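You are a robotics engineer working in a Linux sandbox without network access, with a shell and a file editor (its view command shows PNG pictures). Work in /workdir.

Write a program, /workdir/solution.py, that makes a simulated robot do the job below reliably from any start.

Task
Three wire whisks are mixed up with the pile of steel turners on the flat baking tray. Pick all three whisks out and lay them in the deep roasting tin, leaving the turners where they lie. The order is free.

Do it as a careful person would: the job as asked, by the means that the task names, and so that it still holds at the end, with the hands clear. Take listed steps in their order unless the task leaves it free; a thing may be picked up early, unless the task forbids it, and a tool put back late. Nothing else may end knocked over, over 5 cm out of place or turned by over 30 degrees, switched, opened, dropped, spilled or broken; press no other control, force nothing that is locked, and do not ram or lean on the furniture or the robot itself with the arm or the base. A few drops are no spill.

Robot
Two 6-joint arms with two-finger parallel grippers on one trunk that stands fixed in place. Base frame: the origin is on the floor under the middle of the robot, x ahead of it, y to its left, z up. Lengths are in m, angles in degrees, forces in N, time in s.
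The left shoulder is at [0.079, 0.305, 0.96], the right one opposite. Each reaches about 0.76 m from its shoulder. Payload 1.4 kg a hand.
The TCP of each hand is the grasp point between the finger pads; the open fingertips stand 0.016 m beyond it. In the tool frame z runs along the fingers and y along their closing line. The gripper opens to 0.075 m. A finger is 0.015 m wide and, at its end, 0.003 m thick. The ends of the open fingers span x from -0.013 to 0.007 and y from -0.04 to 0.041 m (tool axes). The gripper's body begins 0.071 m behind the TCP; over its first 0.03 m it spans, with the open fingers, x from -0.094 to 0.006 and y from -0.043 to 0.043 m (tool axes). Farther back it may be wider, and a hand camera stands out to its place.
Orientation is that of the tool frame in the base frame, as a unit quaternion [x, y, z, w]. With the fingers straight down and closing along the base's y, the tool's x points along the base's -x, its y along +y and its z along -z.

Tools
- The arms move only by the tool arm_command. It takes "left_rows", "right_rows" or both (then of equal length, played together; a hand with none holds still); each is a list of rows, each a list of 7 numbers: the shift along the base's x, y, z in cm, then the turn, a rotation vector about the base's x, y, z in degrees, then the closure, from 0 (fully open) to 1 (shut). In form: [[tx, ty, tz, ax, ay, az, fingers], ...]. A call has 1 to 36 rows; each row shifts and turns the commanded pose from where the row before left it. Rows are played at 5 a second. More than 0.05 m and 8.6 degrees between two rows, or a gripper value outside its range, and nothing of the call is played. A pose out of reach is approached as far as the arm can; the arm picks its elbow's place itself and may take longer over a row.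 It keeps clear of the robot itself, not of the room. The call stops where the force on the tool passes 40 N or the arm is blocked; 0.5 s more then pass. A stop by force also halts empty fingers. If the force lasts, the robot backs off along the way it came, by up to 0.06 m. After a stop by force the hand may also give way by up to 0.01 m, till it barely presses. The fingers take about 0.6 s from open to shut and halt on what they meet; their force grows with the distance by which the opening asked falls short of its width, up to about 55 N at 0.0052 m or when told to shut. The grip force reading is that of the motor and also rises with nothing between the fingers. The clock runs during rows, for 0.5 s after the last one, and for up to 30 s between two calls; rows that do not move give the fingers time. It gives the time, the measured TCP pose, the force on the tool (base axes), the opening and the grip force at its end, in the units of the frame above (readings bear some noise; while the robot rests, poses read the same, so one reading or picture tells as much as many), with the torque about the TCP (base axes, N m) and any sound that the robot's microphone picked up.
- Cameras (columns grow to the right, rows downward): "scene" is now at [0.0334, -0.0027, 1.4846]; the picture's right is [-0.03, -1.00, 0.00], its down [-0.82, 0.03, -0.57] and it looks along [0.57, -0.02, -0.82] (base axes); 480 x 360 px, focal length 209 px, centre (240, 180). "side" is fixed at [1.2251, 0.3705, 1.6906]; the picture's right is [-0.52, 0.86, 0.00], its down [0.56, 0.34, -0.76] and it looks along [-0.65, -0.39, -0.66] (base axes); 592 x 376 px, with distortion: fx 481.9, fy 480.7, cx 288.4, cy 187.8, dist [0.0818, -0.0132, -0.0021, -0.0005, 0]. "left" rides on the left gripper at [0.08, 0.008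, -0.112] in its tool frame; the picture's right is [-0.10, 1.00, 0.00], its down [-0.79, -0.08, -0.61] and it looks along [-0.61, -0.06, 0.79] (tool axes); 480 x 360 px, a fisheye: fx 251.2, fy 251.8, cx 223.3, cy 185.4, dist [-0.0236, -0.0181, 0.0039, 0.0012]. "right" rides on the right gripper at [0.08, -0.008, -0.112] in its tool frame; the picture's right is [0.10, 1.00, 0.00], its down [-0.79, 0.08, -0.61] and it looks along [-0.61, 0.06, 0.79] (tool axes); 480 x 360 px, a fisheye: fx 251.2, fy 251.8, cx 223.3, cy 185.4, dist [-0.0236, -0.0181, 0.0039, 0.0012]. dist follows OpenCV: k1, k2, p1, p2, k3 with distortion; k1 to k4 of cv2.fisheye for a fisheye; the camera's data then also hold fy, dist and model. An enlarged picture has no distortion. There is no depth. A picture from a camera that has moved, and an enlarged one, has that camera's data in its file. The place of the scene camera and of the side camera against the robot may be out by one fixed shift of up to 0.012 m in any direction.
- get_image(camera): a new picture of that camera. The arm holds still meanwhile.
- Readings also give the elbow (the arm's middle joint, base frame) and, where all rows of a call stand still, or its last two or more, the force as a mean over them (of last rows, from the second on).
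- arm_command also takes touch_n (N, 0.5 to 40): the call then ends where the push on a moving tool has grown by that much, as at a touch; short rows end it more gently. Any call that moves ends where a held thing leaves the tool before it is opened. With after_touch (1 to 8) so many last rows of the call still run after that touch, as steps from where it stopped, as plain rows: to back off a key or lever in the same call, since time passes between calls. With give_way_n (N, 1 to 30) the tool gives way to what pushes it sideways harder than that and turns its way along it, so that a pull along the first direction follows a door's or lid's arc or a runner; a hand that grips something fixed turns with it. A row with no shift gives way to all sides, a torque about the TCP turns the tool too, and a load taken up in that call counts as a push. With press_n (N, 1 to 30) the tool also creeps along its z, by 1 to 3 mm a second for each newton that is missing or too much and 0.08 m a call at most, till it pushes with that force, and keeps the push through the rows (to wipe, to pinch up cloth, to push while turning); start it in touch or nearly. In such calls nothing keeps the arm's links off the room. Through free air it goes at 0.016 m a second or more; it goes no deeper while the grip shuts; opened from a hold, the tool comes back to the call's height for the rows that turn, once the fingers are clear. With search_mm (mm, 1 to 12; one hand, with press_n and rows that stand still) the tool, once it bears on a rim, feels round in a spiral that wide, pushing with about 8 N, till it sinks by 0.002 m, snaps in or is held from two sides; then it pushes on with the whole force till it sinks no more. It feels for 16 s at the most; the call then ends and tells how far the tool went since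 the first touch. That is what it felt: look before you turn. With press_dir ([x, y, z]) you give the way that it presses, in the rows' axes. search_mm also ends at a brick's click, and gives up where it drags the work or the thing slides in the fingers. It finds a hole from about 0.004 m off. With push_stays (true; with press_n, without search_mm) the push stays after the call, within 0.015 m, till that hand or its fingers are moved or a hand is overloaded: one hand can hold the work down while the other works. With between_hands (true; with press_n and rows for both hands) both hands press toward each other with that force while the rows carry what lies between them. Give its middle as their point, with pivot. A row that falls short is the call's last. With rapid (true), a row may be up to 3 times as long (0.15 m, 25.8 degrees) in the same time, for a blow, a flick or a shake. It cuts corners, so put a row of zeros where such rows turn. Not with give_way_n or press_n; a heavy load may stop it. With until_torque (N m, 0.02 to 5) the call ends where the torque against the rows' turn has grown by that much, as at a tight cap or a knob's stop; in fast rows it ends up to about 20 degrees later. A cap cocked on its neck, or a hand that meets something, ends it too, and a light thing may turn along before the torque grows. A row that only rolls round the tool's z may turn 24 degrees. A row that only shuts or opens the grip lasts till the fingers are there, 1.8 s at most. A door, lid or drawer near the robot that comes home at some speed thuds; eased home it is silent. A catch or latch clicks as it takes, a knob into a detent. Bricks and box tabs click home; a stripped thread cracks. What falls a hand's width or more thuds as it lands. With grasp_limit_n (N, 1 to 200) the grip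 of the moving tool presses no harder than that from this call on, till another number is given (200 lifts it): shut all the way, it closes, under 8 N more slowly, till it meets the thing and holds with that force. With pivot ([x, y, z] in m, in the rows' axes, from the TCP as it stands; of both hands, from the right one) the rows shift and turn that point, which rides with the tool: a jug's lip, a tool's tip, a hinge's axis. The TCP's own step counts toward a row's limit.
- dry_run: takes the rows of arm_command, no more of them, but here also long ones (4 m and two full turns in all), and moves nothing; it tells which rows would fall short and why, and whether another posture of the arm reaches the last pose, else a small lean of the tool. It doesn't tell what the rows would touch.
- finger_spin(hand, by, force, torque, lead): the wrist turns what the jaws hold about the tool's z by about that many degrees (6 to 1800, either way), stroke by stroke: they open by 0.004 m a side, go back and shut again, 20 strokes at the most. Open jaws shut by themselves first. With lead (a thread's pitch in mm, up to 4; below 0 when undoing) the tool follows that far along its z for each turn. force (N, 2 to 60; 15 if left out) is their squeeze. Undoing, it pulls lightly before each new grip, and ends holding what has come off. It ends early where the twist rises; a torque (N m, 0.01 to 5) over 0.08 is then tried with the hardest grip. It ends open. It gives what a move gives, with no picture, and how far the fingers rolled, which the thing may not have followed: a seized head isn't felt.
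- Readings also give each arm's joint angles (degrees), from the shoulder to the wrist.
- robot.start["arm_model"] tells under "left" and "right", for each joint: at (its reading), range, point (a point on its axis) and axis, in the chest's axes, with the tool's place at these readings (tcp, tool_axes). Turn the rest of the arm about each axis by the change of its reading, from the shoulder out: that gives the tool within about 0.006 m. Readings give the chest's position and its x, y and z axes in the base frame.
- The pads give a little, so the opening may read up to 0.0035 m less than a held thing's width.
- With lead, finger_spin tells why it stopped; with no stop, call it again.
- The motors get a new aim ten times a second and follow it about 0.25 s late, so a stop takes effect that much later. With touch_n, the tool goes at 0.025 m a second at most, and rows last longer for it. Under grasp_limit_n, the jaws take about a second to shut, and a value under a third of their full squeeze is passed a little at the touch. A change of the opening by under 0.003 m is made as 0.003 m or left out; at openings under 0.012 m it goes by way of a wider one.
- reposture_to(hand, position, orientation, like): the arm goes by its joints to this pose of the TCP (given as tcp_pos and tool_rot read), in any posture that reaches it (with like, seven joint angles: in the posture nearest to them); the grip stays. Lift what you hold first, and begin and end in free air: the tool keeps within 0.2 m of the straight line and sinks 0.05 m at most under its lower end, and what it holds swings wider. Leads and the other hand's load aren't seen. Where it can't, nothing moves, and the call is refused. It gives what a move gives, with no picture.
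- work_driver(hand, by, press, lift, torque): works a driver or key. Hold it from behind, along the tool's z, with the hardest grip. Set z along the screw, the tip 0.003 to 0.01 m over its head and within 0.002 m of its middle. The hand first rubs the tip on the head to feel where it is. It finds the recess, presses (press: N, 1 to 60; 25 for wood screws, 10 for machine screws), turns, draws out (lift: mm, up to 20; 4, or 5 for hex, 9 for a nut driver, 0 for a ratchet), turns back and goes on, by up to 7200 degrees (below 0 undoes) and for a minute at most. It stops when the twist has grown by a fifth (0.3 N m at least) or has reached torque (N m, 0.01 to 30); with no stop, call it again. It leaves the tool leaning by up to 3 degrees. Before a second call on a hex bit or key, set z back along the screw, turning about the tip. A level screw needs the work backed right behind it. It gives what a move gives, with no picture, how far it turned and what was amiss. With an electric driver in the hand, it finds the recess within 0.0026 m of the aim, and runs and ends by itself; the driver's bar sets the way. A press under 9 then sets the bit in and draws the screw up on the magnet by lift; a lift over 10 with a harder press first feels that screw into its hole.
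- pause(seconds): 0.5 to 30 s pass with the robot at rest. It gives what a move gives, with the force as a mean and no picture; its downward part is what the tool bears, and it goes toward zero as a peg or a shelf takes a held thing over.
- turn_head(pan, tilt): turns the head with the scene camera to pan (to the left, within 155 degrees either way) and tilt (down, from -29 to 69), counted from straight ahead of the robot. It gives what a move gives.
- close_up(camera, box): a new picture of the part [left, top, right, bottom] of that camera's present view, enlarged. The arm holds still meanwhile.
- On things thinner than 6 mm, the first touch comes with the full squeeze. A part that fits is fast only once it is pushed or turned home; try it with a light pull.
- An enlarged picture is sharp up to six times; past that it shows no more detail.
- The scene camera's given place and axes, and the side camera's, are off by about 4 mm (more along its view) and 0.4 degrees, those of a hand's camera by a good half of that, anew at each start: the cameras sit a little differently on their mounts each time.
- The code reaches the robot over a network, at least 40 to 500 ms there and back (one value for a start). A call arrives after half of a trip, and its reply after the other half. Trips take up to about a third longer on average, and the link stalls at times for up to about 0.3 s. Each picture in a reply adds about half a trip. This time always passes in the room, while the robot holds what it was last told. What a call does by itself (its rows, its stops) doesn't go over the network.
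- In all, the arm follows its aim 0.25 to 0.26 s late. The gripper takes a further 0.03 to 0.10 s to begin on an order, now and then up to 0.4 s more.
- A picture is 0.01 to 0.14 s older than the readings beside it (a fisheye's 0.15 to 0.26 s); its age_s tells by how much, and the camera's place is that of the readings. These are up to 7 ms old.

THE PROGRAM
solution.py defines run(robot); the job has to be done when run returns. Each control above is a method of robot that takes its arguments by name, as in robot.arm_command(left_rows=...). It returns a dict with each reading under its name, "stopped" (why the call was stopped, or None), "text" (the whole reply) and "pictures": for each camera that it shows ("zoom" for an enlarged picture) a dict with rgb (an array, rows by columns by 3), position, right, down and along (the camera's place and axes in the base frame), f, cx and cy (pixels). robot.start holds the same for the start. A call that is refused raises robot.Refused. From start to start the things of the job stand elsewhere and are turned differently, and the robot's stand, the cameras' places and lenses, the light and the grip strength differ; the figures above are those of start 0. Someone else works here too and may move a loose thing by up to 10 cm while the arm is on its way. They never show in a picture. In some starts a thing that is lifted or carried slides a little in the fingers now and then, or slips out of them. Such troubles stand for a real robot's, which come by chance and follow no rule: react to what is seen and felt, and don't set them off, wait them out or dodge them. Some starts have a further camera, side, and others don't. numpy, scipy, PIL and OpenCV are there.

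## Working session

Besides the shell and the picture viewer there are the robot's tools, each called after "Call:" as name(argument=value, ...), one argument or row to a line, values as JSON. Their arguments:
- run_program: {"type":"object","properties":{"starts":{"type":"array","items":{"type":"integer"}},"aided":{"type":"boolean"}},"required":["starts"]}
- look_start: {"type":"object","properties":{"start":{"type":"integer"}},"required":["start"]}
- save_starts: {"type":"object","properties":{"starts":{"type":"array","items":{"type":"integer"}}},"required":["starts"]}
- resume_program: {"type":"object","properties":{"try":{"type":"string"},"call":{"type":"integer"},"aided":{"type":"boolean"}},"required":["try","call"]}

Start 0 reads:
t: 0.0
left_tcp_pos: [0.294, 0.3767, 0.8849]
left_tool_rot: [0.005, 1.0, -0.001, 0.004]
left_wrist_force: [1.7, 0.1, 0.4]
left_wrist_torque: [0.0, 0.02, -0.01]
left_grip_width: 0.075
left_grip_force: 0.1
left_joint angles: [-15.5, 7.3, 0.0, 119.0, 53.3, 89.8, -16.0]
left_elbow: [0.1111, 0.3141, 1.222]
right_tcp_pos: [0.3072, -0.2977, 0.8845]
right_tool_rot: [-0.006, 1.0, 0.004, 0.003]
right_wrist_force: [0.2, 0.4, 0.1]
right_wrist_torque: [0.04, 0.0, -0.01]
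right_grip_width: 0.075
right_grip_force: 0.1
right_joint angles: [0.3, 7.9, 0.0, 118.3, 53.4, 89.6, -0.3]
right_elbow: [0.116, -0.2999, 1.2211]
chest position: [0.0001, 0.0001, 0.96]
chest axes: [[1.0, 0.0, 0.0], [0.0, 1.0, 0.0], [0.0, 0.0, 1.0]]
head pan, tilt: [-2.0, 55.1]
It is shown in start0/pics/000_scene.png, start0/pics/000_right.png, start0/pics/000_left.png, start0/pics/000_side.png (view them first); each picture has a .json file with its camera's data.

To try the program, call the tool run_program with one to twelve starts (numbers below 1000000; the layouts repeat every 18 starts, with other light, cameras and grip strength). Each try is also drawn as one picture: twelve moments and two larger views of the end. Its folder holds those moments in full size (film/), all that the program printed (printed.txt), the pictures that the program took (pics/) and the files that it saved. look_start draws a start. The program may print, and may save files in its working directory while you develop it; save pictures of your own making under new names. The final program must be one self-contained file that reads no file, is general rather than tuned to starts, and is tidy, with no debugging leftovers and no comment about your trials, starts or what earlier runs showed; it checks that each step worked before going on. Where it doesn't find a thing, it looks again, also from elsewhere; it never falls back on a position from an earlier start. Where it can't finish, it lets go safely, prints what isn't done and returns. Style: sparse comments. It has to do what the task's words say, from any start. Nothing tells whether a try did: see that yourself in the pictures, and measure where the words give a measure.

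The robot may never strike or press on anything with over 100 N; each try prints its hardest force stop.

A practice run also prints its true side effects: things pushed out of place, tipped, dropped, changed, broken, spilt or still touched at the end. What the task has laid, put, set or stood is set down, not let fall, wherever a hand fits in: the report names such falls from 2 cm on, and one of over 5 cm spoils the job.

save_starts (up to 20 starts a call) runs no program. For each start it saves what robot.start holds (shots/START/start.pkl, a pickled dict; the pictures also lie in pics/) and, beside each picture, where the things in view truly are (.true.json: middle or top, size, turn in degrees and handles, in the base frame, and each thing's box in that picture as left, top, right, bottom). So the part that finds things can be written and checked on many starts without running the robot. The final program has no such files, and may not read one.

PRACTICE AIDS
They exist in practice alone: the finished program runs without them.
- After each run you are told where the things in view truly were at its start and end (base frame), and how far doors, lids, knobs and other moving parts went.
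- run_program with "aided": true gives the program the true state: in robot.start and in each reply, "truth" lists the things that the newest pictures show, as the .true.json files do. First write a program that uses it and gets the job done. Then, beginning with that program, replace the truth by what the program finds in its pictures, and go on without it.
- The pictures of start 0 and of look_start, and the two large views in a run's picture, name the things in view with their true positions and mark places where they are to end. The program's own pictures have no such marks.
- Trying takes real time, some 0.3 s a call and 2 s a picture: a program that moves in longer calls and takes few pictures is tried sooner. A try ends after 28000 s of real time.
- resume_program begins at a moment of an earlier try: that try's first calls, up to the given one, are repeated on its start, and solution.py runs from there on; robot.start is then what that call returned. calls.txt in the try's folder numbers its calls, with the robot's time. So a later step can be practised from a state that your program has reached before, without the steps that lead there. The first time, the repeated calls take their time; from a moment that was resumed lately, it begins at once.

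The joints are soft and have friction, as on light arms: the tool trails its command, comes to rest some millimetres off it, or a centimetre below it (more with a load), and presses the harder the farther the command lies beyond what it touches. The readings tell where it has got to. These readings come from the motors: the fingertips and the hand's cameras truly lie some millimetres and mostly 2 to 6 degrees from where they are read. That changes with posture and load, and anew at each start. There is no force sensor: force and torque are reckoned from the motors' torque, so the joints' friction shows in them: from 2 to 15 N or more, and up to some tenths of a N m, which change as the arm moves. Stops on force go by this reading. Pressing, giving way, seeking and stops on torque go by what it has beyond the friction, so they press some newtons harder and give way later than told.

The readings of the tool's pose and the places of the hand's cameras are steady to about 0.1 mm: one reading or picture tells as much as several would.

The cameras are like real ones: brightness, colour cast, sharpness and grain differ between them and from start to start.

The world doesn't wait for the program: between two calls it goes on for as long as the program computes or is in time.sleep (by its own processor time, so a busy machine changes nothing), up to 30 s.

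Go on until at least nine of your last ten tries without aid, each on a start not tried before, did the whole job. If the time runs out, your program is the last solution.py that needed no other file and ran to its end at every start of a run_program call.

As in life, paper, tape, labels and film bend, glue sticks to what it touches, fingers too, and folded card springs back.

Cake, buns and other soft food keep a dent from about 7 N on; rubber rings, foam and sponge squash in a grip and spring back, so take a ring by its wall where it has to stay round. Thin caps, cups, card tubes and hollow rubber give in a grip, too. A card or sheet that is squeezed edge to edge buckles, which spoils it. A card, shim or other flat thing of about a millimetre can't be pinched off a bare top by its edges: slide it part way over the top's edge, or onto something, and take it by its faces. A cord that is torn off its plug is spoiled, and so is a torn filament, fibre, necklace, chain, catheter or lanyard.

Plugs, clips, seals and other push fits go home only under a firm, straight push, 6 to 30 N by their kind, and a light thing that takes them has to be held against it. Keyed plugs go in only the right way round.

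```bash
cd /workdir && ls -laR . | head -50 && cat start0/pics/*.json | head -150; nproc; free -g; python3 -V; pip list 2>/dev/null
```

```text
.:
total 16
drwxr-xr-x  4 agent agent 4096 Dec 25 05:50 .
drwxr-xr-x 22 root  root  4096 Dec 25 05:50 ..
drwxr-xr-x  2 agent agent 4096 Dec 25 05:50 pics
drwxr-xr-x  3 agent agent 4096 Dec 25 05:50 start0

./pics:
total 8
drwxr-xr-x 2 agent agent 4096 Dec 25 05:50 .
drwxr-xr-x 4 agent agent 4096 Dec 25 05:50 ..

./start0:
total 12
drwxr-xr-x 3 agent agent 4096 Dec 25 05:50 .
drwxr-xr-x 4 agent agent 4096 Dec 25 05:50 ..
drwxr-xr-x 2 agent agent 4096 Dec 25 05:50 pics

./start0/pics:
total 1108
drwxr-xr-x 2 agent agent   4096 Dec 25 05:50 .
drwxr-xr-x 3 agent agent   4096 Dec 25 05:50 ..
-rw-r--r-- 1 agent agent    277 Jan  1  1970 000_left.json
-rw-r--r-- 1 agent agent 242368 Jan  1  1970 000_left.png
-rw-r--r-- 1 agent agent    274 Jan  1  1970 000_right.json
-rw-r--r-- 1 agent agent 273664 Jan  1  1970 000_right.png
-rw-r--r-- 1 agent agent    200 Jan  1  1970 000_scene.json
-rw-r--r-- 1 agent agent 254174 Jan  1  1970 000_scene.png
-rw-r--r-- 1 agent agent    278 Jan  1  1970 000_side.json
-rw-r--r-- 1 agent agent 330830 Jan  1  1970 000_side.png
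{"position": [0.2138, 0.3857, 0.9965], "right": [0.1057, 0.9944, -0.0014], "down": [0.7815, -0.0822, 0.6185], "along": [0.6149, -0.0664, -0.7858], "f": 251.2, "cx": 223.3, "cy": 185.4, "fy": 251.8, "dist": [-0.0236, -0.0181, 0.0039, 0.0012], "model": "fisheye", "age_s": 0.181}{"position": [0.2266, -0.3075, 0.996], "right": [-0.1089, 0.994, 0.0059], "down": [0.7818, 0.0819, 0.6181], "along": [0.6139, 0.0719, -0.7861], "f": 251.2, "cx": 223.3, "cy": 185.4, "fy": 251.8, "dist": [-0.0236, -0.0181, 0.0039, 0.0012], "model": "fisheye", "age_s": 0.194}{"position": [0.0334, -0.0027, 1.4846], "right": [-0.0343, -0.9994, 0.0], "down": [-0.8201, 0.0282, -0.5715], "along": [0.5711, -0.0196, -0.8206], "f": 209.1, "cx": 240.0, "cy": 180.0, "age_s": 0.041}{"position": [1.2251, 0.3705, 1.6906], "right": [-0.5166, 0.8563, 0.0], "down": [0.5613, 0.3386, -0.7552], "along": [-0.6467, -0.3901, -0.6555], "f": 481.9, "cx": 288.4, "cy": 187.8, "fy": 480.7, "dist": [0.0818, -0.0132, -0.0021, -0.0005, 0], "model": "radial", "age_s": 0.091}2
               total        used        free      shared  buff/cache   available
Mem:               3           0           3           0           0           3
Swap:              0           0           0
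Python 3.13.15
```

View /workdir/start0/pics/000_scene.png

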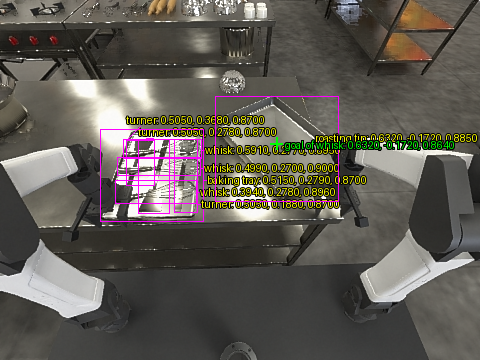

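View /workdir/start0/pics/000_right.png

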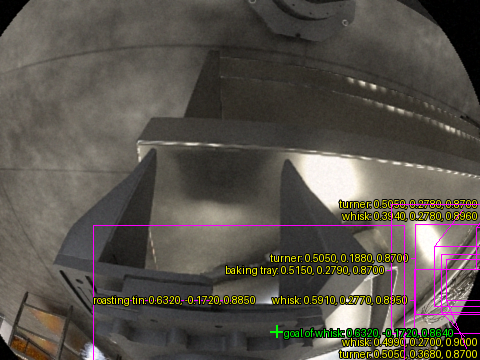

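View /workdir/start0/pics/000_left.png

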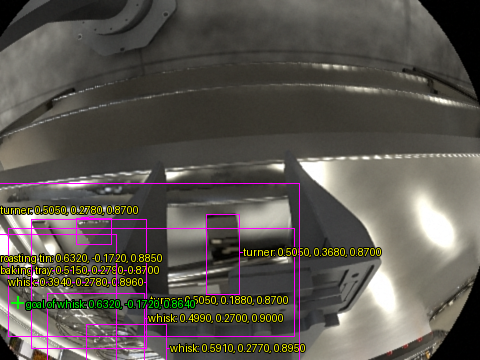

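View /workdir/start0/pics/000_side.png

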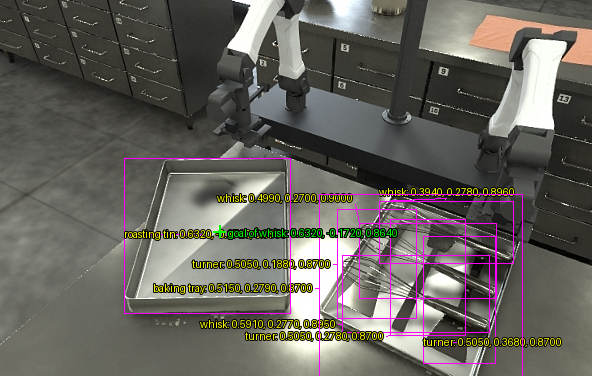

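Call:
save_starts(
  starts=[0,1,2,3,4,5,6,7,8,9,10,11,12,13,14,15,16,17],
)

```text
shots/0: start.pkl, pics/000_scene.true.json, pics/000_right.true.json, pics/000_left.true.json, pics/000_side.true.json
shots/1: start.pkl, pics/000_scene.true.json, pics/000_right.true.json, pics/000_left.true.json, pics/000_side.true.json
shots/2: start.pkl, pics/000_scene.true.json, pics/000_right.true.json, pics/000_left.true.json, pics/000_side.true.json
shots/3: start.pkl, pics/000_scene.true.json, pics/000_right.true.json, pics/000_left.true.json, pics/000_side.true.json
shots/4: start.pkl, pics/000_scene.true.json, pics/000_right.true.json, pics/000_left.true.json, pics/000_side.true.json
shots/5: start.pkl, pics/000_scene.true.json, pics/000_right.true.json, pics/000_left.true.json, pics/000_side.true.json
start 6: the simulator could not run this start; take another
shots/7: start.pkl, pics/000_scene.true.json, pics/000_right.true.json, pics/000_left.true.json, pics/000_side.true.json
shots/8: start.pkl, pics/000_scene.true.json, pics/000_right.true.json, pics/000_left.true.json, pics/000_side.true.json
shots/9: start.pkl, pics/000_scene.true.json, pics/000_right.true.json, pics/000_left.true.json, pics/000_side.true.json
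shots/10: start.pkl, pics/000_scene.true.json, pics/000_right.true.json, pics/000_left.true.json, pics/000_side.true.json
shots/11: start.pkl, pics/000_scene.true.json, pics/000_right.true.json, pics/000_left.true.json, pics/000_side.true.json
shots/12: start.pkl, pics/000_scene.true.json, pics/000_right.true.json, pics/000_left.true.json, pics/000_side.true.json
shots/13: start.pkl, pics/000_scene.true.json, pics/000_right.true.json, pics/000_left.true.json, pics/000_side.true.json
shots/14: start.pkl, pics/000_scene.true.json, pics/000_right.true.json, pics/000_left.true.json, pics/000_side.true.json
shots/15: start.pkl, pics/000_scene.true.json, pics/000_right.true.json, pics/000_left.true.json, pics/000_side.true.json
shots/16: start.pkl, pics/000_scene.true.json, pics/000_right.true.json, pics/000_left.true.json, pics/000_side.true.json
shots/17: start.pkl, pics/000_scene.true.json, pics/000_right.true.json, pics/000_left.true.json, pics/000_side.true.json
```

```bash
cd /workdir && ls shots/0 shots/0/pics; cat shots/0/pics/000_scene.true.json; python3 -c "
import pickle
d=pickle.load(open('shots/0/start.pkl','rb'))
for k,v in d.items():
    if k=='pictures':
        for c,p in v.items(): print(c,{a:(b if a!='rgb' else b.shape) for a,b in p.items()})
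    else: print(k,':',v)
"; python3 -c "import numpy,scipy,cv2,PIL;print(numpy.__version__,scipy.__version__,cv2.__version__,PIL.__version__)"; python3 -c "import torch" ; python3 -c "import sklearn"; python3 -c "import matplotlib"; which gcc g++ cc
```

```text
shots/0:
pics
start.pkl

shots/0/pics:
000_left.json
000_left.png
000_left.true.json
000_right.json
000_right.png
000_right.true.json
000_scene.json
000_scene.png
000_scene.true.json
000_side.json
000_side.png
000_side.true.json
{"time_s": 0.0, "things": [{"name": "whisk", "centre": [0.591, 0.277, 0.895], "size": [0.292, 0.064, 0.055], "yaw": -87.0, "tilt": 7, "foot_top_z": [0.862, 0.928], "box": [123, 139, 201, 158]}, {"name": "sheet", "top": [0.632, -0.172, 0.864], "size": [0.434, 0.314], "yaw": -148.0}, {"name": "whisk", "centre": [0.499, 0.27, 0.9], "size": [0.292, 0.064, 0.055], "yaw": -90.0, "tilt": 3, "foot_top_z": [0.87, 0.931], "box": [117, 157, 200, 175]}, {"name": "whisk", "centre": [0.394, 0.278, 0.896], "size": [0.292, 0.064, 0.055], "yaw": -86.0, "tilt": 3, "foot_top_z": [0.863, 0.928], "box": [115, 180, 196, 203]}, {"name": "turner", "centre": [0.505, 0.278, 0.87], "size": [0.33, 0.077, 0.012], "yaw": -180.0, "tilt": 0, "foot_top_z": [0.864, 0.876], "box": [138, 139, 169, 213]}, {"name": "turner", "centre": [0.505, 0.368, 0.87], "size": [0.33, 0.077, 0.012], "yaw": 0.0, "tilt": 0, "foot_top_z": [0.864, 0.876], "box": [126, 140, 154, 185]}, {"name": "baking tray", "centre": [0.515, 0.279, 0.87], "size": [0.4, 0.3, 0.02], "yaw": 0.0, "tilt": 0, "foot_top_z": [0.86, 0.88], "box": [100, 129, 203, 221]}, {"name": "turner", "centre": [0.505, 0.188, 0.87], "size": [0.33, 0.077, 0.012], "yaw": 0.0, "tilt": 0, "foot_top_z": [0.864, 0.876], "box": [174, 139, 197, 212]}, {"name": "roasting tin", "centre": [0.632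, -0.172, 0.885], "size": [0.44, 0.32, 0.05], "yaw": -148.0, "tilt": 0, "foot_top_z": [0.86, 0.91], "box": [215, 96, 338, 201]}]}stopped : None
text : t: 0.0
left_tcp_pos: [0.294, 0.3767, 0.8849]
left_tool_rot: [0.005, 1.0, -0.001, 0.004]
left_wrist_force: [1.7, 0.1, 0.4]
left_wrist_torque: [0.0, 0.02, -0.01]
left_grip_width: 0.075
left_grip_force: 0.1
left_joint angles: [-15.5, 7.3, 0.0, 119.0, 53.3, 89.8, -16.0]
left_elbow: [0.1111, 0.3141, 1.222]
right_tcp_pos: [0.3072, -0.2977, 0.8845]
right_tool_rot: [-0.006, 1.0, 0.004, 0.003]
right_wrist_force: [0.2, 0.4, 0.1]
right_wrist_torque: [0.04, 0.0, -0.01]
right_grip_width: 0.075
right_grip_force: 0.1
right_joint angles: [0.3, 7.9, 0.0, 118.3, 53.4, 89.6, -0.3]
right_elbow: [0.116, -0.2999, 1.2211]
chest position: [0.0001, 0.0001, 0.96]
chest axes: [[1.0, 0.0, 0.0], [0.0, 1.0, 0.0], [0.0, 0.0, 1.0]]
head pan, tilt: [-2.0, 55.1]
t : 0.0
left_tcp_pos : [0.294, 0.3767, 0.8849]
left_tool_rot : [0.005, 1.0, -0.001, 0.004]
left_wrist_force : [1.7, 0.1, 0.4]
left_wrist_torque : [0.0, 0.02, -0.01]
left_grip_width : 0.075
left_grip_force : 0.1
left_joint angles : [-15.5, 7.3, 0.0, 119.0, 53.3, 89.8, -16.0]
left_elbow : [0.1111, 0.3141, 1.222]
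right_tcp_pos : [0.3072, -0.2977, 0.8845]
right_tool_rot : [-0.006, 1.0, 0.004, 0.003]
right_wrist_force : [0.2, 0.4, 0.1]
right_wrist_torque : [0.04, 0.0, -0.01]
right_grip_width : 0.075
right_grip_force : 0.1
right_joint angles : [0.3, 7.9, 0.0, 118.3, 53.4, 89.6, -0.3]
right_elbow : [0.116, -0.2999, 1.2211]
chest position : [0.0001, 0.0001, 0.96]
chest axes : [[1.0, 0.0, 0.0], [0.0, 1.0, 0.0], [0.0, 0.0, 1.0]]
head pan, tilt : [-2.0, 55.1]
scene {'position': array([ 0.0334, -0.0027,  1.4846]), 'right': array([-0.0343, -0.9994,  0.    ]), 'down': array([-0.8201,  0.0282, -0.5715]), 'along': array([ 0.5711, -0.0196, -0.8206]), 'f': 209.1, 'cx': 240.0, 'cy': 180.0, 'age_s': 0.041, 'rgb': (360, 480, 3)}
right {'position': array([ 0.2266, -0.3075,  0.996 ]), 'right': array([-0.1089,  0.994 ,  0.0059]), 'down': array([0.7818, 0.0819, 0.6181]), 'along': array([ 0.6139,  0.0719, -0.7861]), 'f': 251.2, 'cx': 223.3, 'cy': 185.4, 'fy': 251.8, 'dist': array([-0.0236, -0.0181,  0.0039,  0.0012]), 'model': 'fisheye', 'age_s': 0.194, 'rgb': (360, 480, 3)}
left {'position': array([0.2138, 0.3857, 0.9965]), 'right': array([ 0.1057,  0.9944, -0.0014]), 'down': array([ 0.7815, -0.0822,  0.6185]), 'along': array([ 0.6149, -0.0664, -0.7858]), 'f': 251.2, 'cx': 223.3, 'cy': 185.4, 'fy': 251.8, 'dist': array([-0.0236, -0.0181,  0.0039,  0.0012]), 'model': 'fisheye', 'age_s': 0.181, 'rgb': (360, 480, 3)}
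side {'position': array([1.2251, 0.3705, 1.6906]), 'right': array([-0.5166,  0.8563,  0.    ]), 'down': array([ 0.5613,  0.3386, -0.7552]), 'along': array([-0.6467, -0.3901, -0.6555]), 'f': 481.9, 'cx': 288.4, 'cy': 187.8, 'fy': 480.7, 'dist': array([ 0.0818, -0.0132, -0.0021, -0.0005,  0.    ]), 'model': 'radial', 'age_s': 0.091, 'rgb': (376, 592, 3)}
arm_model : {'left': {'at': [-15.5, 7.27, 0.0, 118.98, 53.31, 89.77, -15.97], 'range': [[-148.0, 173.0], [-88.0, 118.0], [0.0, 0.0], [2.0, 175.0], [-88.0, 88.0], [2.0, 178.0], [-118.0, 118.0]], 'point': [[0.06, 0.3, -0.0409], [0.0793, 0.3053, 0.0], [0.0793, 0.3053, 0.0], [0.1115, 0.3142, 0.2619], [0.336, 0.3765, 0.1654], [0.3746, 0.3873, 0.0917], [0.3369, 0.3766, 0.0561]], 'axis': [[0.0, 0.0, -1.0], [-0.2673, 0.9636, 0.0], [0.0, 0.0, 0.0], [-0.2673, 0.9636, 0.0], [-0.2673, 0.9636, 0.0], [0.9636, 0.2673, 0.0077], [-0.0085, 0.0019, 1.0]], 'slides': [False, False, False, False, False, False, False], 'tcp': [0.294, 0.3768, -0.0753], 'tool_axes': [[-0.9999, 0.0081, -0.0085], [0.0082, 1.0, -0.0018], [0.0085, -0.0019, -1.0]]}, 'right': {'at': [0.31, 7.91, 0.0, 118.29, 53.37, 89.61, -0.34], 'range': [[-148.0, 173.0], [-88.0, 118.0], [0.0, 0.0], [2.0, 175.0], [-88.0, 88.0], [2.0, 178.0], [-118.0, 118.0]], 'point': [[0.06, -0.3, -0.0409], [0.08, -0.2999, 0.0], [0.08, -0.2999, 0.0], [0.1163, -0.2997, 0.2615], [0.3495, -0.2984, 0.1652], [0.3895, -0.2982, 0.0915], [0.3503, -0.2982, 0.0559]], 'axis': [[0.0, 0.0, 1.0], [-0.0054, 1.0, 0.0], [0.0, 0.0, 0.0], [-0.0054, 1.0, 0.0], [-0.0054, 1.0, 0.0], [-1.0, -0.0054, -0.0076], [0.0076, 0.0069, -0.9999]], 'slides': [False, False, False, False, False, False, False], 'tcp': [0.3073, -0.2978, -0.0754], 'tool_axes': [[-0.9999, -0.0114, -0.0077], [-0.0114, 0.9999, 0.0068], [0.0076, 0.0069, -0.9999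]]}}
2.3.5 1.16.1 4.12.0 12.3.0Traceback (most recent call last):
  File "<string>", line 1, in <module>
    import torch
ModuleNotFoundError: No module named 'torch'
Traceback (most recent call last):
  File "<string>", line 1, in <module>
    import sklearn
ModuleNotFoundError: No module named 'sklearn'
Traceback (most recent call last):
  File "<string>", line 1, in <module>
    import matplotlib
ModuleNotFoundError: No module named 'matplotlib'
which: no gcc in (/usr/local/sbin:/usr/local/bin:/usr/sbin:/usr/bin:/sbin:/bin)
which: no g++ in (/usr/local/sbin:/usr/local/bin:/usr/sbin:/usr/bin:/sbin:/bin)
which: no cc in (/usr/local/sbin:/usr/local/bin:/usr/sbin:/usr/bin:/sbin:/bin)
```

```bash
cd /workdir && mkdir -p dev && cat > dev/summ.py <<'E'
import pickle,json,glob,os,sys
import numpy as np
from PIL import Image
ss=sorted(int(s) for s in os.listdir('shots'))
if len(sys.argv)>1: ss=[int(a) for a in sys.argv[1:]]
for s in ss:
    d=pickle.load(open(f'shots/{s}/start.pkl','rb'))
    print('==',s,list(d['pictures']),d['left_tcp_pos'],d['right_tcp_pos'],d['head pan, tilt'],d['pictures']['scene']['position'],d['pictures']['scene']['f'],d['chest position'])
    t=json.load(open(f'shots/{s}/pics/000_scene.true.json'))
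    for th in sorted(t['things'],key=lambda a:a['name']):
        print('   ',th['name'],th.get('centre',th.get('top')),th['size'],th['yaw'],th.get('tilt'),th.get('foot_top_z'))
E
python3 dev/summ.py
```

```text
== 0 ['scene', 'right', 'left', 'side'] [0.294, 0.3767, 0.8849] [0.3072, -0.2977, 0.8845] [-2.0, 55.1] [ 0.0334 -0.0027  1.4846] 209.1 [0.0001, 0.0001, 0.96]
    baking tray [0.515, 0.279, 0.87] [0.4, 0.3, 0.02] 0.0 0 [0.86, 0.88]
    roasting tin [0.632, -0.172, 0.885] [0.44, 0.32, 0.05] -148.0 0 [0.86, 0.91]
    sheet [0.632, -0.172, 0.864] [0.434, 0.314] -148.0 None None
    turner [0.505, 0.278, 0.87] [0.33, 0.077, 0.012] -180.0 0 [0.864, 0.876]
    turner [0.505, 0.368, 0.87] [0.33, 0.077, 0.012] 0.0 0 [0.864, 0.876]
    turner [0.505, 0.188, 0.87] [0.33, 0.077, 0.012] 0.0 0 [0.864, 0.876]
    whisk [0.591, 0.277, 0.895] [0.292, 0.064, 0.055] -87.0 7 [0.862, 0.928]
    whisk [0.499, 0.27, 0.9] [0.292, 0.064, 0.055] -90.0 3 [0.87, 0.931]
    whisk [0.394, 0.278, 0.896] [0.292, 0.064, 0.055] -86.0 3 [0.863, 0.928]
== 1 ['scene', 'right', 'left', 'side'] [0.3929, 0.3028, 0.8901] [0.3973, -0.2977, 0.8855] [-15.8, 57.2] [ 0.028  -0.021   1.4819] 239.1 [-0.0, 0.0, 0.9602]
    baking tray [0.565, 0.103, 0.87] [0.4, 0.3, 0.02] 0.0 0 [0.86, 0.88]
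    roasting tin [0.542, -0.331, 0.885] [0.44, 0.32, 0.05] -45.0 0 [0.86, 0.91]
    sheet [0.542, -0.331, 0.864] [0.434, 0.314] -45.0 None None
    turner [0.555, 0.192, 0.87] [0.33, 0.077, 0.012] 0.0 0 [0.864, 0.876]
    turner [0.555, 0.102, 0.87] [0.33, 0.077, 0.012] -180.0 0 [0.864, 0.876]
    turner [0.555, 0.012, 0.87] [0.33, 0.077, 0.012] 0.0 0 [0.864, 0.876]
    whisk [0.641, 0.101, 0.895] [0.292, 0.064, 0.055] -87.0 7 [0.862, 0.928]
    whisk [0.549, 0.093, 0.9] [0.292, 0.064, 0.055] -90.0 3 [0.87, 0.931]
    whisk [0.444, 0.102, 0.896] [0.292, 0.064, 0.055] -86.0 3 [0.863, 0.928]
== 2 ['scene', 'right', 'left', 'side'] [0.306, 0.2986, 0.8845] [0.3062, -0.3017, 0.8842] [4.6, 48.0] [0.0414 0.0071 1.495 ] 244.9 [0.0, -0.0001, 0.9601]
    baking tray [0.491, 0.271, 0.87] [0.4, 0.3, 0.02] 0.0 0 [0.86, 0.88]
    roasting tin [0.595, -0.157, 0.885] [0.44, 0.32, 0.05] -94.0 0 [0.86, 0.91]
    sheet [0.595, -0.157, 0.864] [0.434, 0.314] -94.0 None None
    turner [0.481, 0.27, 0.87] [0.33, 0.077, 0.012] -180.0 0 [0.864, 0.876]
    turner [0.481, 0.36, 0.87] [0.33, 0.077, 0.012] 0.0 0 [0.864, 0.876]
    turner [0.481, 0.18, 0.87] [0.33, 0.077, 0.012] 0.0 0 [0.864, 0.876]
    whisk [0.564, 0.268, 0.895] [0.292, 0.064, 0.055] -86.0 7 [0.862, 0.928]
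    whisk [0.475, 0.262, 0.9] [0.292, 0.064, 0.055] -90.0 3 [0.87, 0.931]
    whisk [0.369, 0.27, 0.896] [0.292, 0.064, 0.055] -86.0 3 [0.863, 0.928]
== 3 ['scene', 'right', 'left', 'side'] [0.3972, 0.2977, 0.8867] [0.3991, -0.2994, 0.8859] [-18.2, 63.1] [ 0.0195 -0.0216  1.4742] 187.6 [-0.0001, 0.0, 0.9601]
    baking tray [0.565, 0.1, 0.87] [0.4, 0.3, 0.02] 0.0 0 [0.86, 0.88]
    roasting tin [0.539, -0.267, 0.885] [0.44, 0.32, 0.05] -168.0 0 [0.86, 0.91]
    sheet [0.539, -0.267, 0.864] [0.434, 0.314] -168.0 None None
    turner [0.555, 0.189, 0.87] [0.33, 0.077, 0.012] 0.0 0 [0.864, 0.876]
    turner [0.555, 0.099, 0.87] [0.33, 0.077, 0.012] -180.0 0 [0.864, 0.876]
    turner [0.555, 0.009, 0.87] [0.33, 0.077, 0.012] 0.0 0 [0.864, 0.876]
    whisk [0.64, 0.098, 0.895] [0.292, 0.064, 0.055] -87.0 7 [0.862, 0.928]
    whisk [0.55, 0.09, 0.9] [0.292, 0.064, 0.055] -90.0 3 [0.87, 0.931]
    whisk [0.444, 0.099, 0.896] [0.292, 0.064, 0.055] -86.0 3 [0.863, 0.928]
== 4 ['scene', 'right', 'left', 'side'] [0.2917, 0.3773, 0.8855] [0.3942, -0.3006, 0.8851] [7.7, 53.5] [0.0348 0.0109 1.4868] 216.9 [-0.0001, -0.0001, 0.9601]
    baking tray [0.515, 0.227, 0.87] [0.4, 0.3, 0.02] 0.0 0 [0.86, 0.88]
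    roasting tin [0.691, -0.137, 0.885] [0.44, 0.32, 0.05] -7.0 0 [0.86, 0.91]
    sheet [0.691, -0.137, 0.864] [0.434, 0.314] -7.0 None None
    turner [0.505, 0.226, 0.87] [0.33, 0.077, 0.012] -180.0 0 [0.864, 0.876]
    turner [0.505, 0.316, 0.87] [0.33, 0.077, 0.012] 0.0 0 [0.864, 0.876]
    turner [0.505, 0.136, 0.87] [0.33, 0.077, 0.012] 0.0 0 [0.864, 0.876]
    whisk [0.591, 0.225, 0.895] [0.292, 0.064, 0.055] -87.0 7 [0.862, 0.928]
    whisk [0.499, 0.218, 0.9] [0.292, 0.064, 0.055] -90.0 3 [0.87, 0.931]
    whisk [0.393, 0.226, 0.896] [0.292, 0.064, 0.055] -85.0 3 [0.863, 0.928]
== 5 ['scene', 'right', 'left', 'side'] [0.2932, 0.3756, 0.8844] [0.3061, -0.3016, 0.8842] [11.6, 53.9] [0.0333 0.0163 1.4863] 194.6 [-0.0, -0.0001, 0.9599]
    baking tray [0.515, 0.307, 0.87] [0.4, 0.3, 0.02] 0.0 0 [0.86, 0.88]
    roasting tin [0.553, -0.125, 0.885] [0.44, 0.32, 0.05] 166.0 0 [0.86, 0.91]
    sheet [0.553, -0.125, 0.864] [0.434, 0.314] 166.0 None None
    turner [0.505, 0.306, 0.87] [0.33, 0.077, 0.012] -180.0 0 [0.864, 0.876]
    turner [0.505, 0.396, 0.87] [0.33, 0.077, 0.012] 0.0 0 [0.864, 0.876]
    turner [0.505, 0.216, 0.87] [0.33, 0.077, 0.012] 0.0 0 [0.864, 0.876]
    whisk [0.591, 0.305, 0.895] [0.292, 0.064, 0.055] -87.0 7 [0.862, 0.928]
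    whisk [0.499, 0.297, 0.9] [0.292, 0.064, 0.055] -90.0 3 [0.87, 0.931]
    whisk [0.394, 0.306, 0.896] [0.292, 0.064, 0.055] -86.0 3 [0.863, 0.928]
== 7 ['scene', 'right', 'left', 'side'] [0.1881, 0.6193, 0.8872] [0.399, -0.3027, 0.8852] [9.4, 44.4] [0.0439 0.0148 1.5006] 235.3 [-0.0002, 0.0001, 0.9599]
    baking tray [0.515, 0.487, 0.87] [0.4, 0.3, 0.02] 0.0 0 [0.86, 0.88]
    sheet [0.676, 0.116, 0.864] [0.434, 0.314] 13.0 None None
    turner [0.505, 0.486, 0.87] [0.33, 0.077, 0.012] -180.0 0 [0.864, 0.876]
    turner [0.505, 0.576, 0.87] [0.33, 0.077, 0.012] 0.0 0 [0.864, 0.876]
    turner [0.505, 0.396, 0.87] [0.33, 0.077, 0.012] 0.0 0 [0.864, 0.876]
    whisk [0.591, 0.485, 0.895] [0.292, 0.064, 0.055] -87.0 7 [0.862, 0.928]
    whisk [0.498, 0.474, 0.9] [0.292, 0.064, 0.055] -90.0 3 [0.87, 0.93]
    whisk [0.393, 0.486, 0.896] [0.292, 0.064, 0.055] -85.0 3 [0.863, 0.928]
== 8 ['scene', 'right', 'left', 'side'] [0.2907, 0.3751, 0.8872] [0.305, -0.3024, 0.8845] [-2.9, 59.5] [ 0.0278 -0.0037  1.4787] 225.2 [-0.0001, -0.0001, 0.9601]
    baking tray [0.515, 0.266, 0.87] [0.4, 0.3, 0.02] 0.0 0 [0.86, 0.88]
    roasting tin [0.532, -0.218, 0.885] [0.44, 0.32, 0.05] -57.0 0 [0.86, 0.91]
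    sheet [0.532, -0.218, 0.864] [0.434, 0.314] -57.0 None None
    turner [0.505, 0.265, 0.87] [0.33, 0.077, 0.012] -180.0 0 [0.864, 0.876]
    turner [0.505, 0.355, 0.87] [0.33, 0.077, 0.012] 0.0 0 [0.864, 0.876]
    turner [0.505, 0.175, 0.87] [0.33, 0.077, 0.012] 0.0 0 [0.864, 0.876]
    whisk [0.591, 0.264, 0.895] [0.292, 0.064, 0.055] -87.0 7 [0.862, 0.928]
    whisk [0.499, 0.257, 0.9] [0.292, 0.064, 0.055] -90.0 3 [0.87, 0.931]
    whisk [0.394, 0.265, 0.896] [0.292, 0.064, 0.055] -86.0 3 [0.863, 0.928]
== 9 ['scene', 'right', 'left', 'side'] [0.3079, 0.3028, 0.8864] [0.3977, -0.3029, 0.8851] [1.0, 57.4] [3.0700e-02 1.4000e-03 1.4814e+00] 188.4 [0.0, -0.0001, 0.9601]
    baking tray [0.565, 0.295, 0.87] [0.4, 0.3, 0.02] 0.0 0 [0.86, 0.88]
    roasting tin [0.689, -0.145, 0.885] [0.44, 0.32, 0.05] -34.0 0 [0.86, 0.91]
    sheet [0.689, -0.145, 0.864] [0.434, 0.314] -34.0 None None
    turner [0.555, 0.294, 0.87] [0.33, 0.077, 0.012] -180.0 0 [0.864, 0.876]
    turner [0.555, 0.384, 0.87] [0.33, 0.077, 0.012] 0.0 0 [0.864, 0.876]
    turner [0.555, 0.204, 0.87] [0.33, 0.077, 0.012] 0.0 0 [0.864, 0.876]
    whisk [0.641, 0.293, 0.895] [0.292, 0.064, 0.055] -87.0 7 [0.862, 0.928]
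    whisk [0.55, 0.285, 0.9] [0.292, 0.064, 0.055] -90.0 3 [0.87, 0.931]
    whisk [0.444, 0.294, 0.896] [0.292, 0.064, 0.055] -85.0 3 [0.863, 0.928]
== 10 ['scene', 'right', 'left', 'side'] [0.2992, 0.2461, 0.8855] [0.3972, -0.2986, 0.8852] [13.7, 55.6] [0.0307 0.0187 1.484 ] 206.5 [-0.0001, -0.0001, 0.9601]
    baking tray [0.515, 0.459, 0.87] [0.4, 0.3, 0.02] 0.0 0 [0.86, 0.88]
    roasting tin [0.545, 0.02, 0.885] [0.44, 0.32, 0.05] 82.0 0 [0.86, 0.91]
    sheet [0.545, 0.02, 0.864] [0.434, 0.314] 82.0 None None
    turner [0.505, 0.368, 0.87] [0.33, 0.077, 0.012] 0.0 0 [0.864, 0.876]
    turner [0.505, 0.458, 0.87] [0.33, 0.077, 0.012] -180.0 0 [0.864, 0.876]
    turner [0.505, 0.548, 0.87] [0.33, 0.077, 0.012] 0.0 0 [0.864, 0.876]
    whisk [0.59, 0.457, 0.895] [0.292, 0.064, 0.055] -87.0 7 [0.862, 0.928]
    whisk [0.499, 0.449, 0.9] [0.292, 0.064, 0.055] -90.0 3 [0.87, 0.931]
    whisk [0.394, 0.458, 0.896] [0.292, 0.064, 0.055] -86.0 3 [0.863, 0.928]
== 11 ['scene', 'right', 'left', 'side'] [0.2979, 0.2469, 0.8838] [0.3053, -0.3002, 0.8841] [-15.3, 55.0] [ 0.0308 -0.021   1.4847] 245.2 [-0.0002, 0.0001, 0.96]
    baking tray [0.525, 0.121, 0.87] [0.4, 0.3, 0.02] 0.0 0 [0.86, 0.88]
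    roasting tin [0.554, -0.29, 0.885] [0.44, 0.32, 0.05] -86.0 0 [0.86, 0.91]
    sheet [0.554, -0.29, 0.864] [0.434, 0.314] -86.0 None None
    turner [0.515, 0.12, 0.87] [0.33, 0.077, 0.012] -180.0 0 [0.864, 0.876]
    turner [0.515, 0.21, 0.87] [0.33, 0.077, 0.012] 0.0 0 [0.864, 0.876]
    turner [0.515, 0.03, 0.87] [0.33, 0.077, 0.012] 0.0 0 [0.864, 0.876]
    whisk [0.601, 0.119, 0.895] [0.292, 0.064, 0.055] -87.0 7 [0.861, 0.928]
    whisk [0.509, 0.112, 0.9] [0.292, 0.064, 0.055] -91.0 3 [0.87, 0.931]
    whisk [0.403, 0.12, 0.896] [0.292, 0.064, 0.055] -86.0 3 [0.863, 0.928]
== 12 ['scene', 'right', 'left', 'side'] [0.3984, 0.2993, 0.8863] [0.3977, -0.2986, 0.8851] [-15.8, 53.9] [ 0.032  -0.0221  1.4863] 239.1 [-0.0, -0.0001, 0.96]
    baking tray [0.515, 0.082, 0.87] [0.4, 0.3, 0.02] 0.0 0 [0.86, 0.88]
    roasting tin [0.571, -0.304, 0.885] [0.44, 0.32, 0.05] -16.0 0 [0.86, 0.91]
    sheet [0.571, -0.304, 0.864] [0.434, 0.314] -16.0 None None
    turner [0.505, 0.171, 0.87] [0.33, 0.077, 0.012] 0.0 0 [0.864, 0.876]
    turner [0.505, 0.081, 0.87] [0.33, 0.077, 0.012] -180.0 0 [0.864, 0.876]
    turner [0.505, -0.009, 0.87] [0.33, 0.077, 0.012] 0.0 0 [0.864, 0.876]
    whisk [0.59, 0.08, 0.895] [0.292, 0.064, 0.055] -87.0 7 [0.862, 0.928]
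    whisk [0.499, 0.072, 0.9] [0.292, 0.064, 0.055] -90.0 3 [0.87, 0.931]
    whisk [0.394, 0.081, 0.896] [0.292, 0.064, 0.055] -86.0 3 [0.863, 0.928]
== 13 ['scene', 'right', 'left', 'side'] [0.3965, 0.3007, 0.8876] [0.3987, -0.3012, 0.8866] [-14.8, 51.0] [ 0.0357 -0.0216  1.4906] 236.1 [-0.0001, -0.0001, 0.9601]
    baking tray [0.515, 0.093, 0.87] [0.4, 0.3, 0.02] 0.0 0 [0.86, 0.88]
    roasting tin [0.551, -0.237, 0.885] [0.44, 0.32, 0.05] -180.0 0 [0.86, 0.91]
    sheet [0.551, -0.237, 0.864] [0.434, 0.314] -180.0 None None
    turner [0.505, 0.182, 0.87] [0.33, 0.077, 0.012] 0.0 0 [0.864, 0.876]
    turner [0.505, 0.092, 0.87] [0.33, 0.077, 0.012] -180.0 0 [0.864, 0.876]
    turner [0.505, 0.002, 0.87] [0.33, 0.077, 0.012] 0.0 0 [0.864, 0.876]
    whisk [0.59, 0.091, 0.895] [0.292, 0.064, 0.055] -87.0 7 [0.862, 0.928]
    whisk [0.5, 0.083, 0.9] [0.292, 0.064, 0.055] -90.0 3 [0.87, 0.931]
    whisk [0.394, 0.092, 0.896] [0.292, 0.064, 0.055] -86.0 3 [0.863, 0.928]
== 14 ['scene', 'right', 'left', 'side'] [0.2933, 0.3782, 0.8865] [0.4983, -0.2969, 0.8862] [4.2, 48.6] [0.0408 0.0064 1.494 ] 230.4 [0.0, 0.0, 0.9598]
    baking tray [0.515, 0.309, 0.87] [0.4, 0.3, 0.02] 0.0 0 [0.86, 0.88]
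    roasting tin [0.545, -0.151, 0.885] [0.44, 0.32, 0.05] -101.0 0 [0.86, 0.91]
    sheet [0.545, -0.151, 0.864] [0.434, 0.314] -101.0 None None
    turner [0.505, 0.308, 0.87] [0.33, 0.077, 0.012] -180.0 0 [0.864, 0.876]
    turner [0.505, 0.398, 0.87] [0.33, 0.077, 0.012] 0.0 0 [0.864, 0.876]
    turner [0.505, 0.218, 0.87] [0.33, 0.077, 0.012] 0.0 0 [0.864, 0.876]
    whisk [0.591, 0.307, 0.895] [0.292, 0.064, 0.055] -87.0 7 [0.862, 0.928]
    whisk [0.499, 0.299, 0.9] [0.292, 0.064, 0.055] -90.0 3 [0.87, 0.931]
    whisk [0.394, 0.308, 0.896] [0.292, 0.064, 0.055] -85.0 3 [0.863, 0.928]
== 15 ['scene', 'right', 'left', 'side'] [0.3067, 0.2996, 0.8851] [0.3069, -0.2977, 0.8844] [-12.5, 54.0] [ 0.0329 -0.0175  1.4861] 189.7 [-0.0001, -0.0001, 0.96]
    baking tray [0.565, 0.172, 0.87] [0.4, 0.3, 0.02] 0.0 0 [0.86, 0.88]
    roasting tin [0.557, -0.267, 0.885] [0.44, 0.32, 0.05] -74.0 0 [0.86, 0.91]
    sheet [0.557, -0.267, 0.864] [0.434, 0.314] -74.0 None None
    turner [0.555, 0.171, 0.87] [0.33, 0.077, 0.012] -180.0 0 [0.864, 0.876]
    turner [0.555, 0.261, 0.87] [0.33, 0.077, 0.012] 0.0 0 [0.864, 0.876]
    turner [0.555, 0.081, 0.87] [0.33, 0.077, 0.012] 0.0 0 [0.864, 0.876]
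    whisk [0.641, 0.17, 0.895] [0.292, 0.064, 0.055] -87.0 7 [0.862, 0.928]
    whisk [0.548, 0.162, 0.9] [0.292, 0.064, 0.055] -90.0 3 [0.87, 0.931]
    whisk [0.443, 0.171, 0.896] [0.292, 0.064, 0.055] -85.0 3 [0.863, 0.928]
== 16 ['scene', 'right', 'left', 'side'] [0.3787, 0.4091, 0.8854] [0.3964, -0.2989, 0.8847] [-11.2, 48.1] [ 0.0399 -0.0171  1.4949] 242.9 [0.0, -0.0001, 0.9601]
    baking tray [0.515, 0.109, 0.87] [0.4, 0.3, 0.02] 0.0 0 [0.86, 0.88]
    roasting tin [0.559, -0.219, 0.885] [0.44, 0.32, 0.05] 1.0 0 [0.86, 0.91]
    sheet [0.559, -0.219, 0.864] [0.434, 0.314] 1.0 None None
    turner [0.505, 0.198, 0.87] [0.33, 0.077, 0.012] 0.0 0 [0.864, 0.876]
    turner [0.505, 0.108, 0.87] [0.33, 0.077, 0.012] -180.0 0 [0.864, 0.876]
    turner [0.505, 0.018, 0.87] [0.33, 0.077, 0.012] 0.0 0 [0.864, 0.876]
    whisk [0.591, 0.107, 0.895] [0.292, 0.064, 0.055] -87.0 7 [0.862, 0.928]
    whisk [0.499, 0.099, 0.9] [0.292, 0.064, 0.055] -90.0 3 [0.87, 0.931]
    whisk [0.394, 0.108, 0.896] [0.292, 0.064, 0.055] -86.0 3 [0.863, 0.928]
== 17 ['scene', 'right', 'left', 'side'] [0.3793, 0.4097, 0.8877] [0.3989, -0.3029, 0.8861] [-15.5, 56.2] [ 0.0293 -0.021   1.4831] 182.4 [-0.0002, 0.0003, 0.96]
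    baking tray [0.515, 0.16, 0.87] [0.4, 0.3, 0.02] 0.0 0 [0.86, 0.88]
    roasting tin [0.5, -0.233, 0.885] [0.44, 0.32, 0.05] 2.0 0 [0.86, 0.91]
    sheet [0.5, -0.233, 0.864] [0.434, 0.314] 2.0 None None
    turner [0.505, 0.249, 0.87] [0.33, 0.077, 0.012] 0.0 0 [0.864, 0.876]
    turner [0.505, 0.159, 0.87] [0.33, 0.077, 0.012] -180.0 0 [0.864, 0.876]
    turner [0.505, 0.069, 0.87] [0.33, 0.077, 0.012] 0.0 0 [0.864, 0.876]
    whisk [0.591, 0.158, 0.895] [0.292, 0.064, 0.055] -87.0 7 [0.862, 0.928]
    whisk [0.499, 0.15, 0.9] [0.292, 0.064, 0.055] -90.0 3 [0.87, 0.931]
    whisk [0.394, 0.159, 0.896] [0.292, 0.064, 0.055] -85.0 3 [0.863, 0.928]
```

```bash
cd /workdir && cat > dev/mont.py <<'E'
import sys,pickle,numpy as np,cv2,os
cam=sys.argv[1]; out=sys.argv[2]; ss=[int(a) for a in sys.argv[3:]]
ims=[]
for s in ss:
    d=pickle.load(open(f'shots/{s}/start.pkl','rb'))
    im=d['pictures'][cam]['rgb'].copy()
    cv2.putText(im,str(s),(5,20),0,0.7,(255,255,0),2)
    ims.append(im)
h=max(i.shape[0] for i in ims); w=max(i.shape[1] for i in ims)
ims=[np.pad(i,((0,h-i.shape[0]),(0,w-i.shape[1]),(0,0))) for i in ims]
while len(ims)%3: ims.append(ims[0]*0)
M=np.vstack([np.hstack(ims[i:i+3]) for i in range(0,len(ims),3)])
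cv2.imwrite(out,M[:,:,::-1])
E
python3 dev/mont.py scene dev/m1.png 0 1 2 3 4 5 7 8 9; python3 dev/mont.py scene dev/m2.png 10 11 12 13 14 15 16 17
```

```text
(no output)
```

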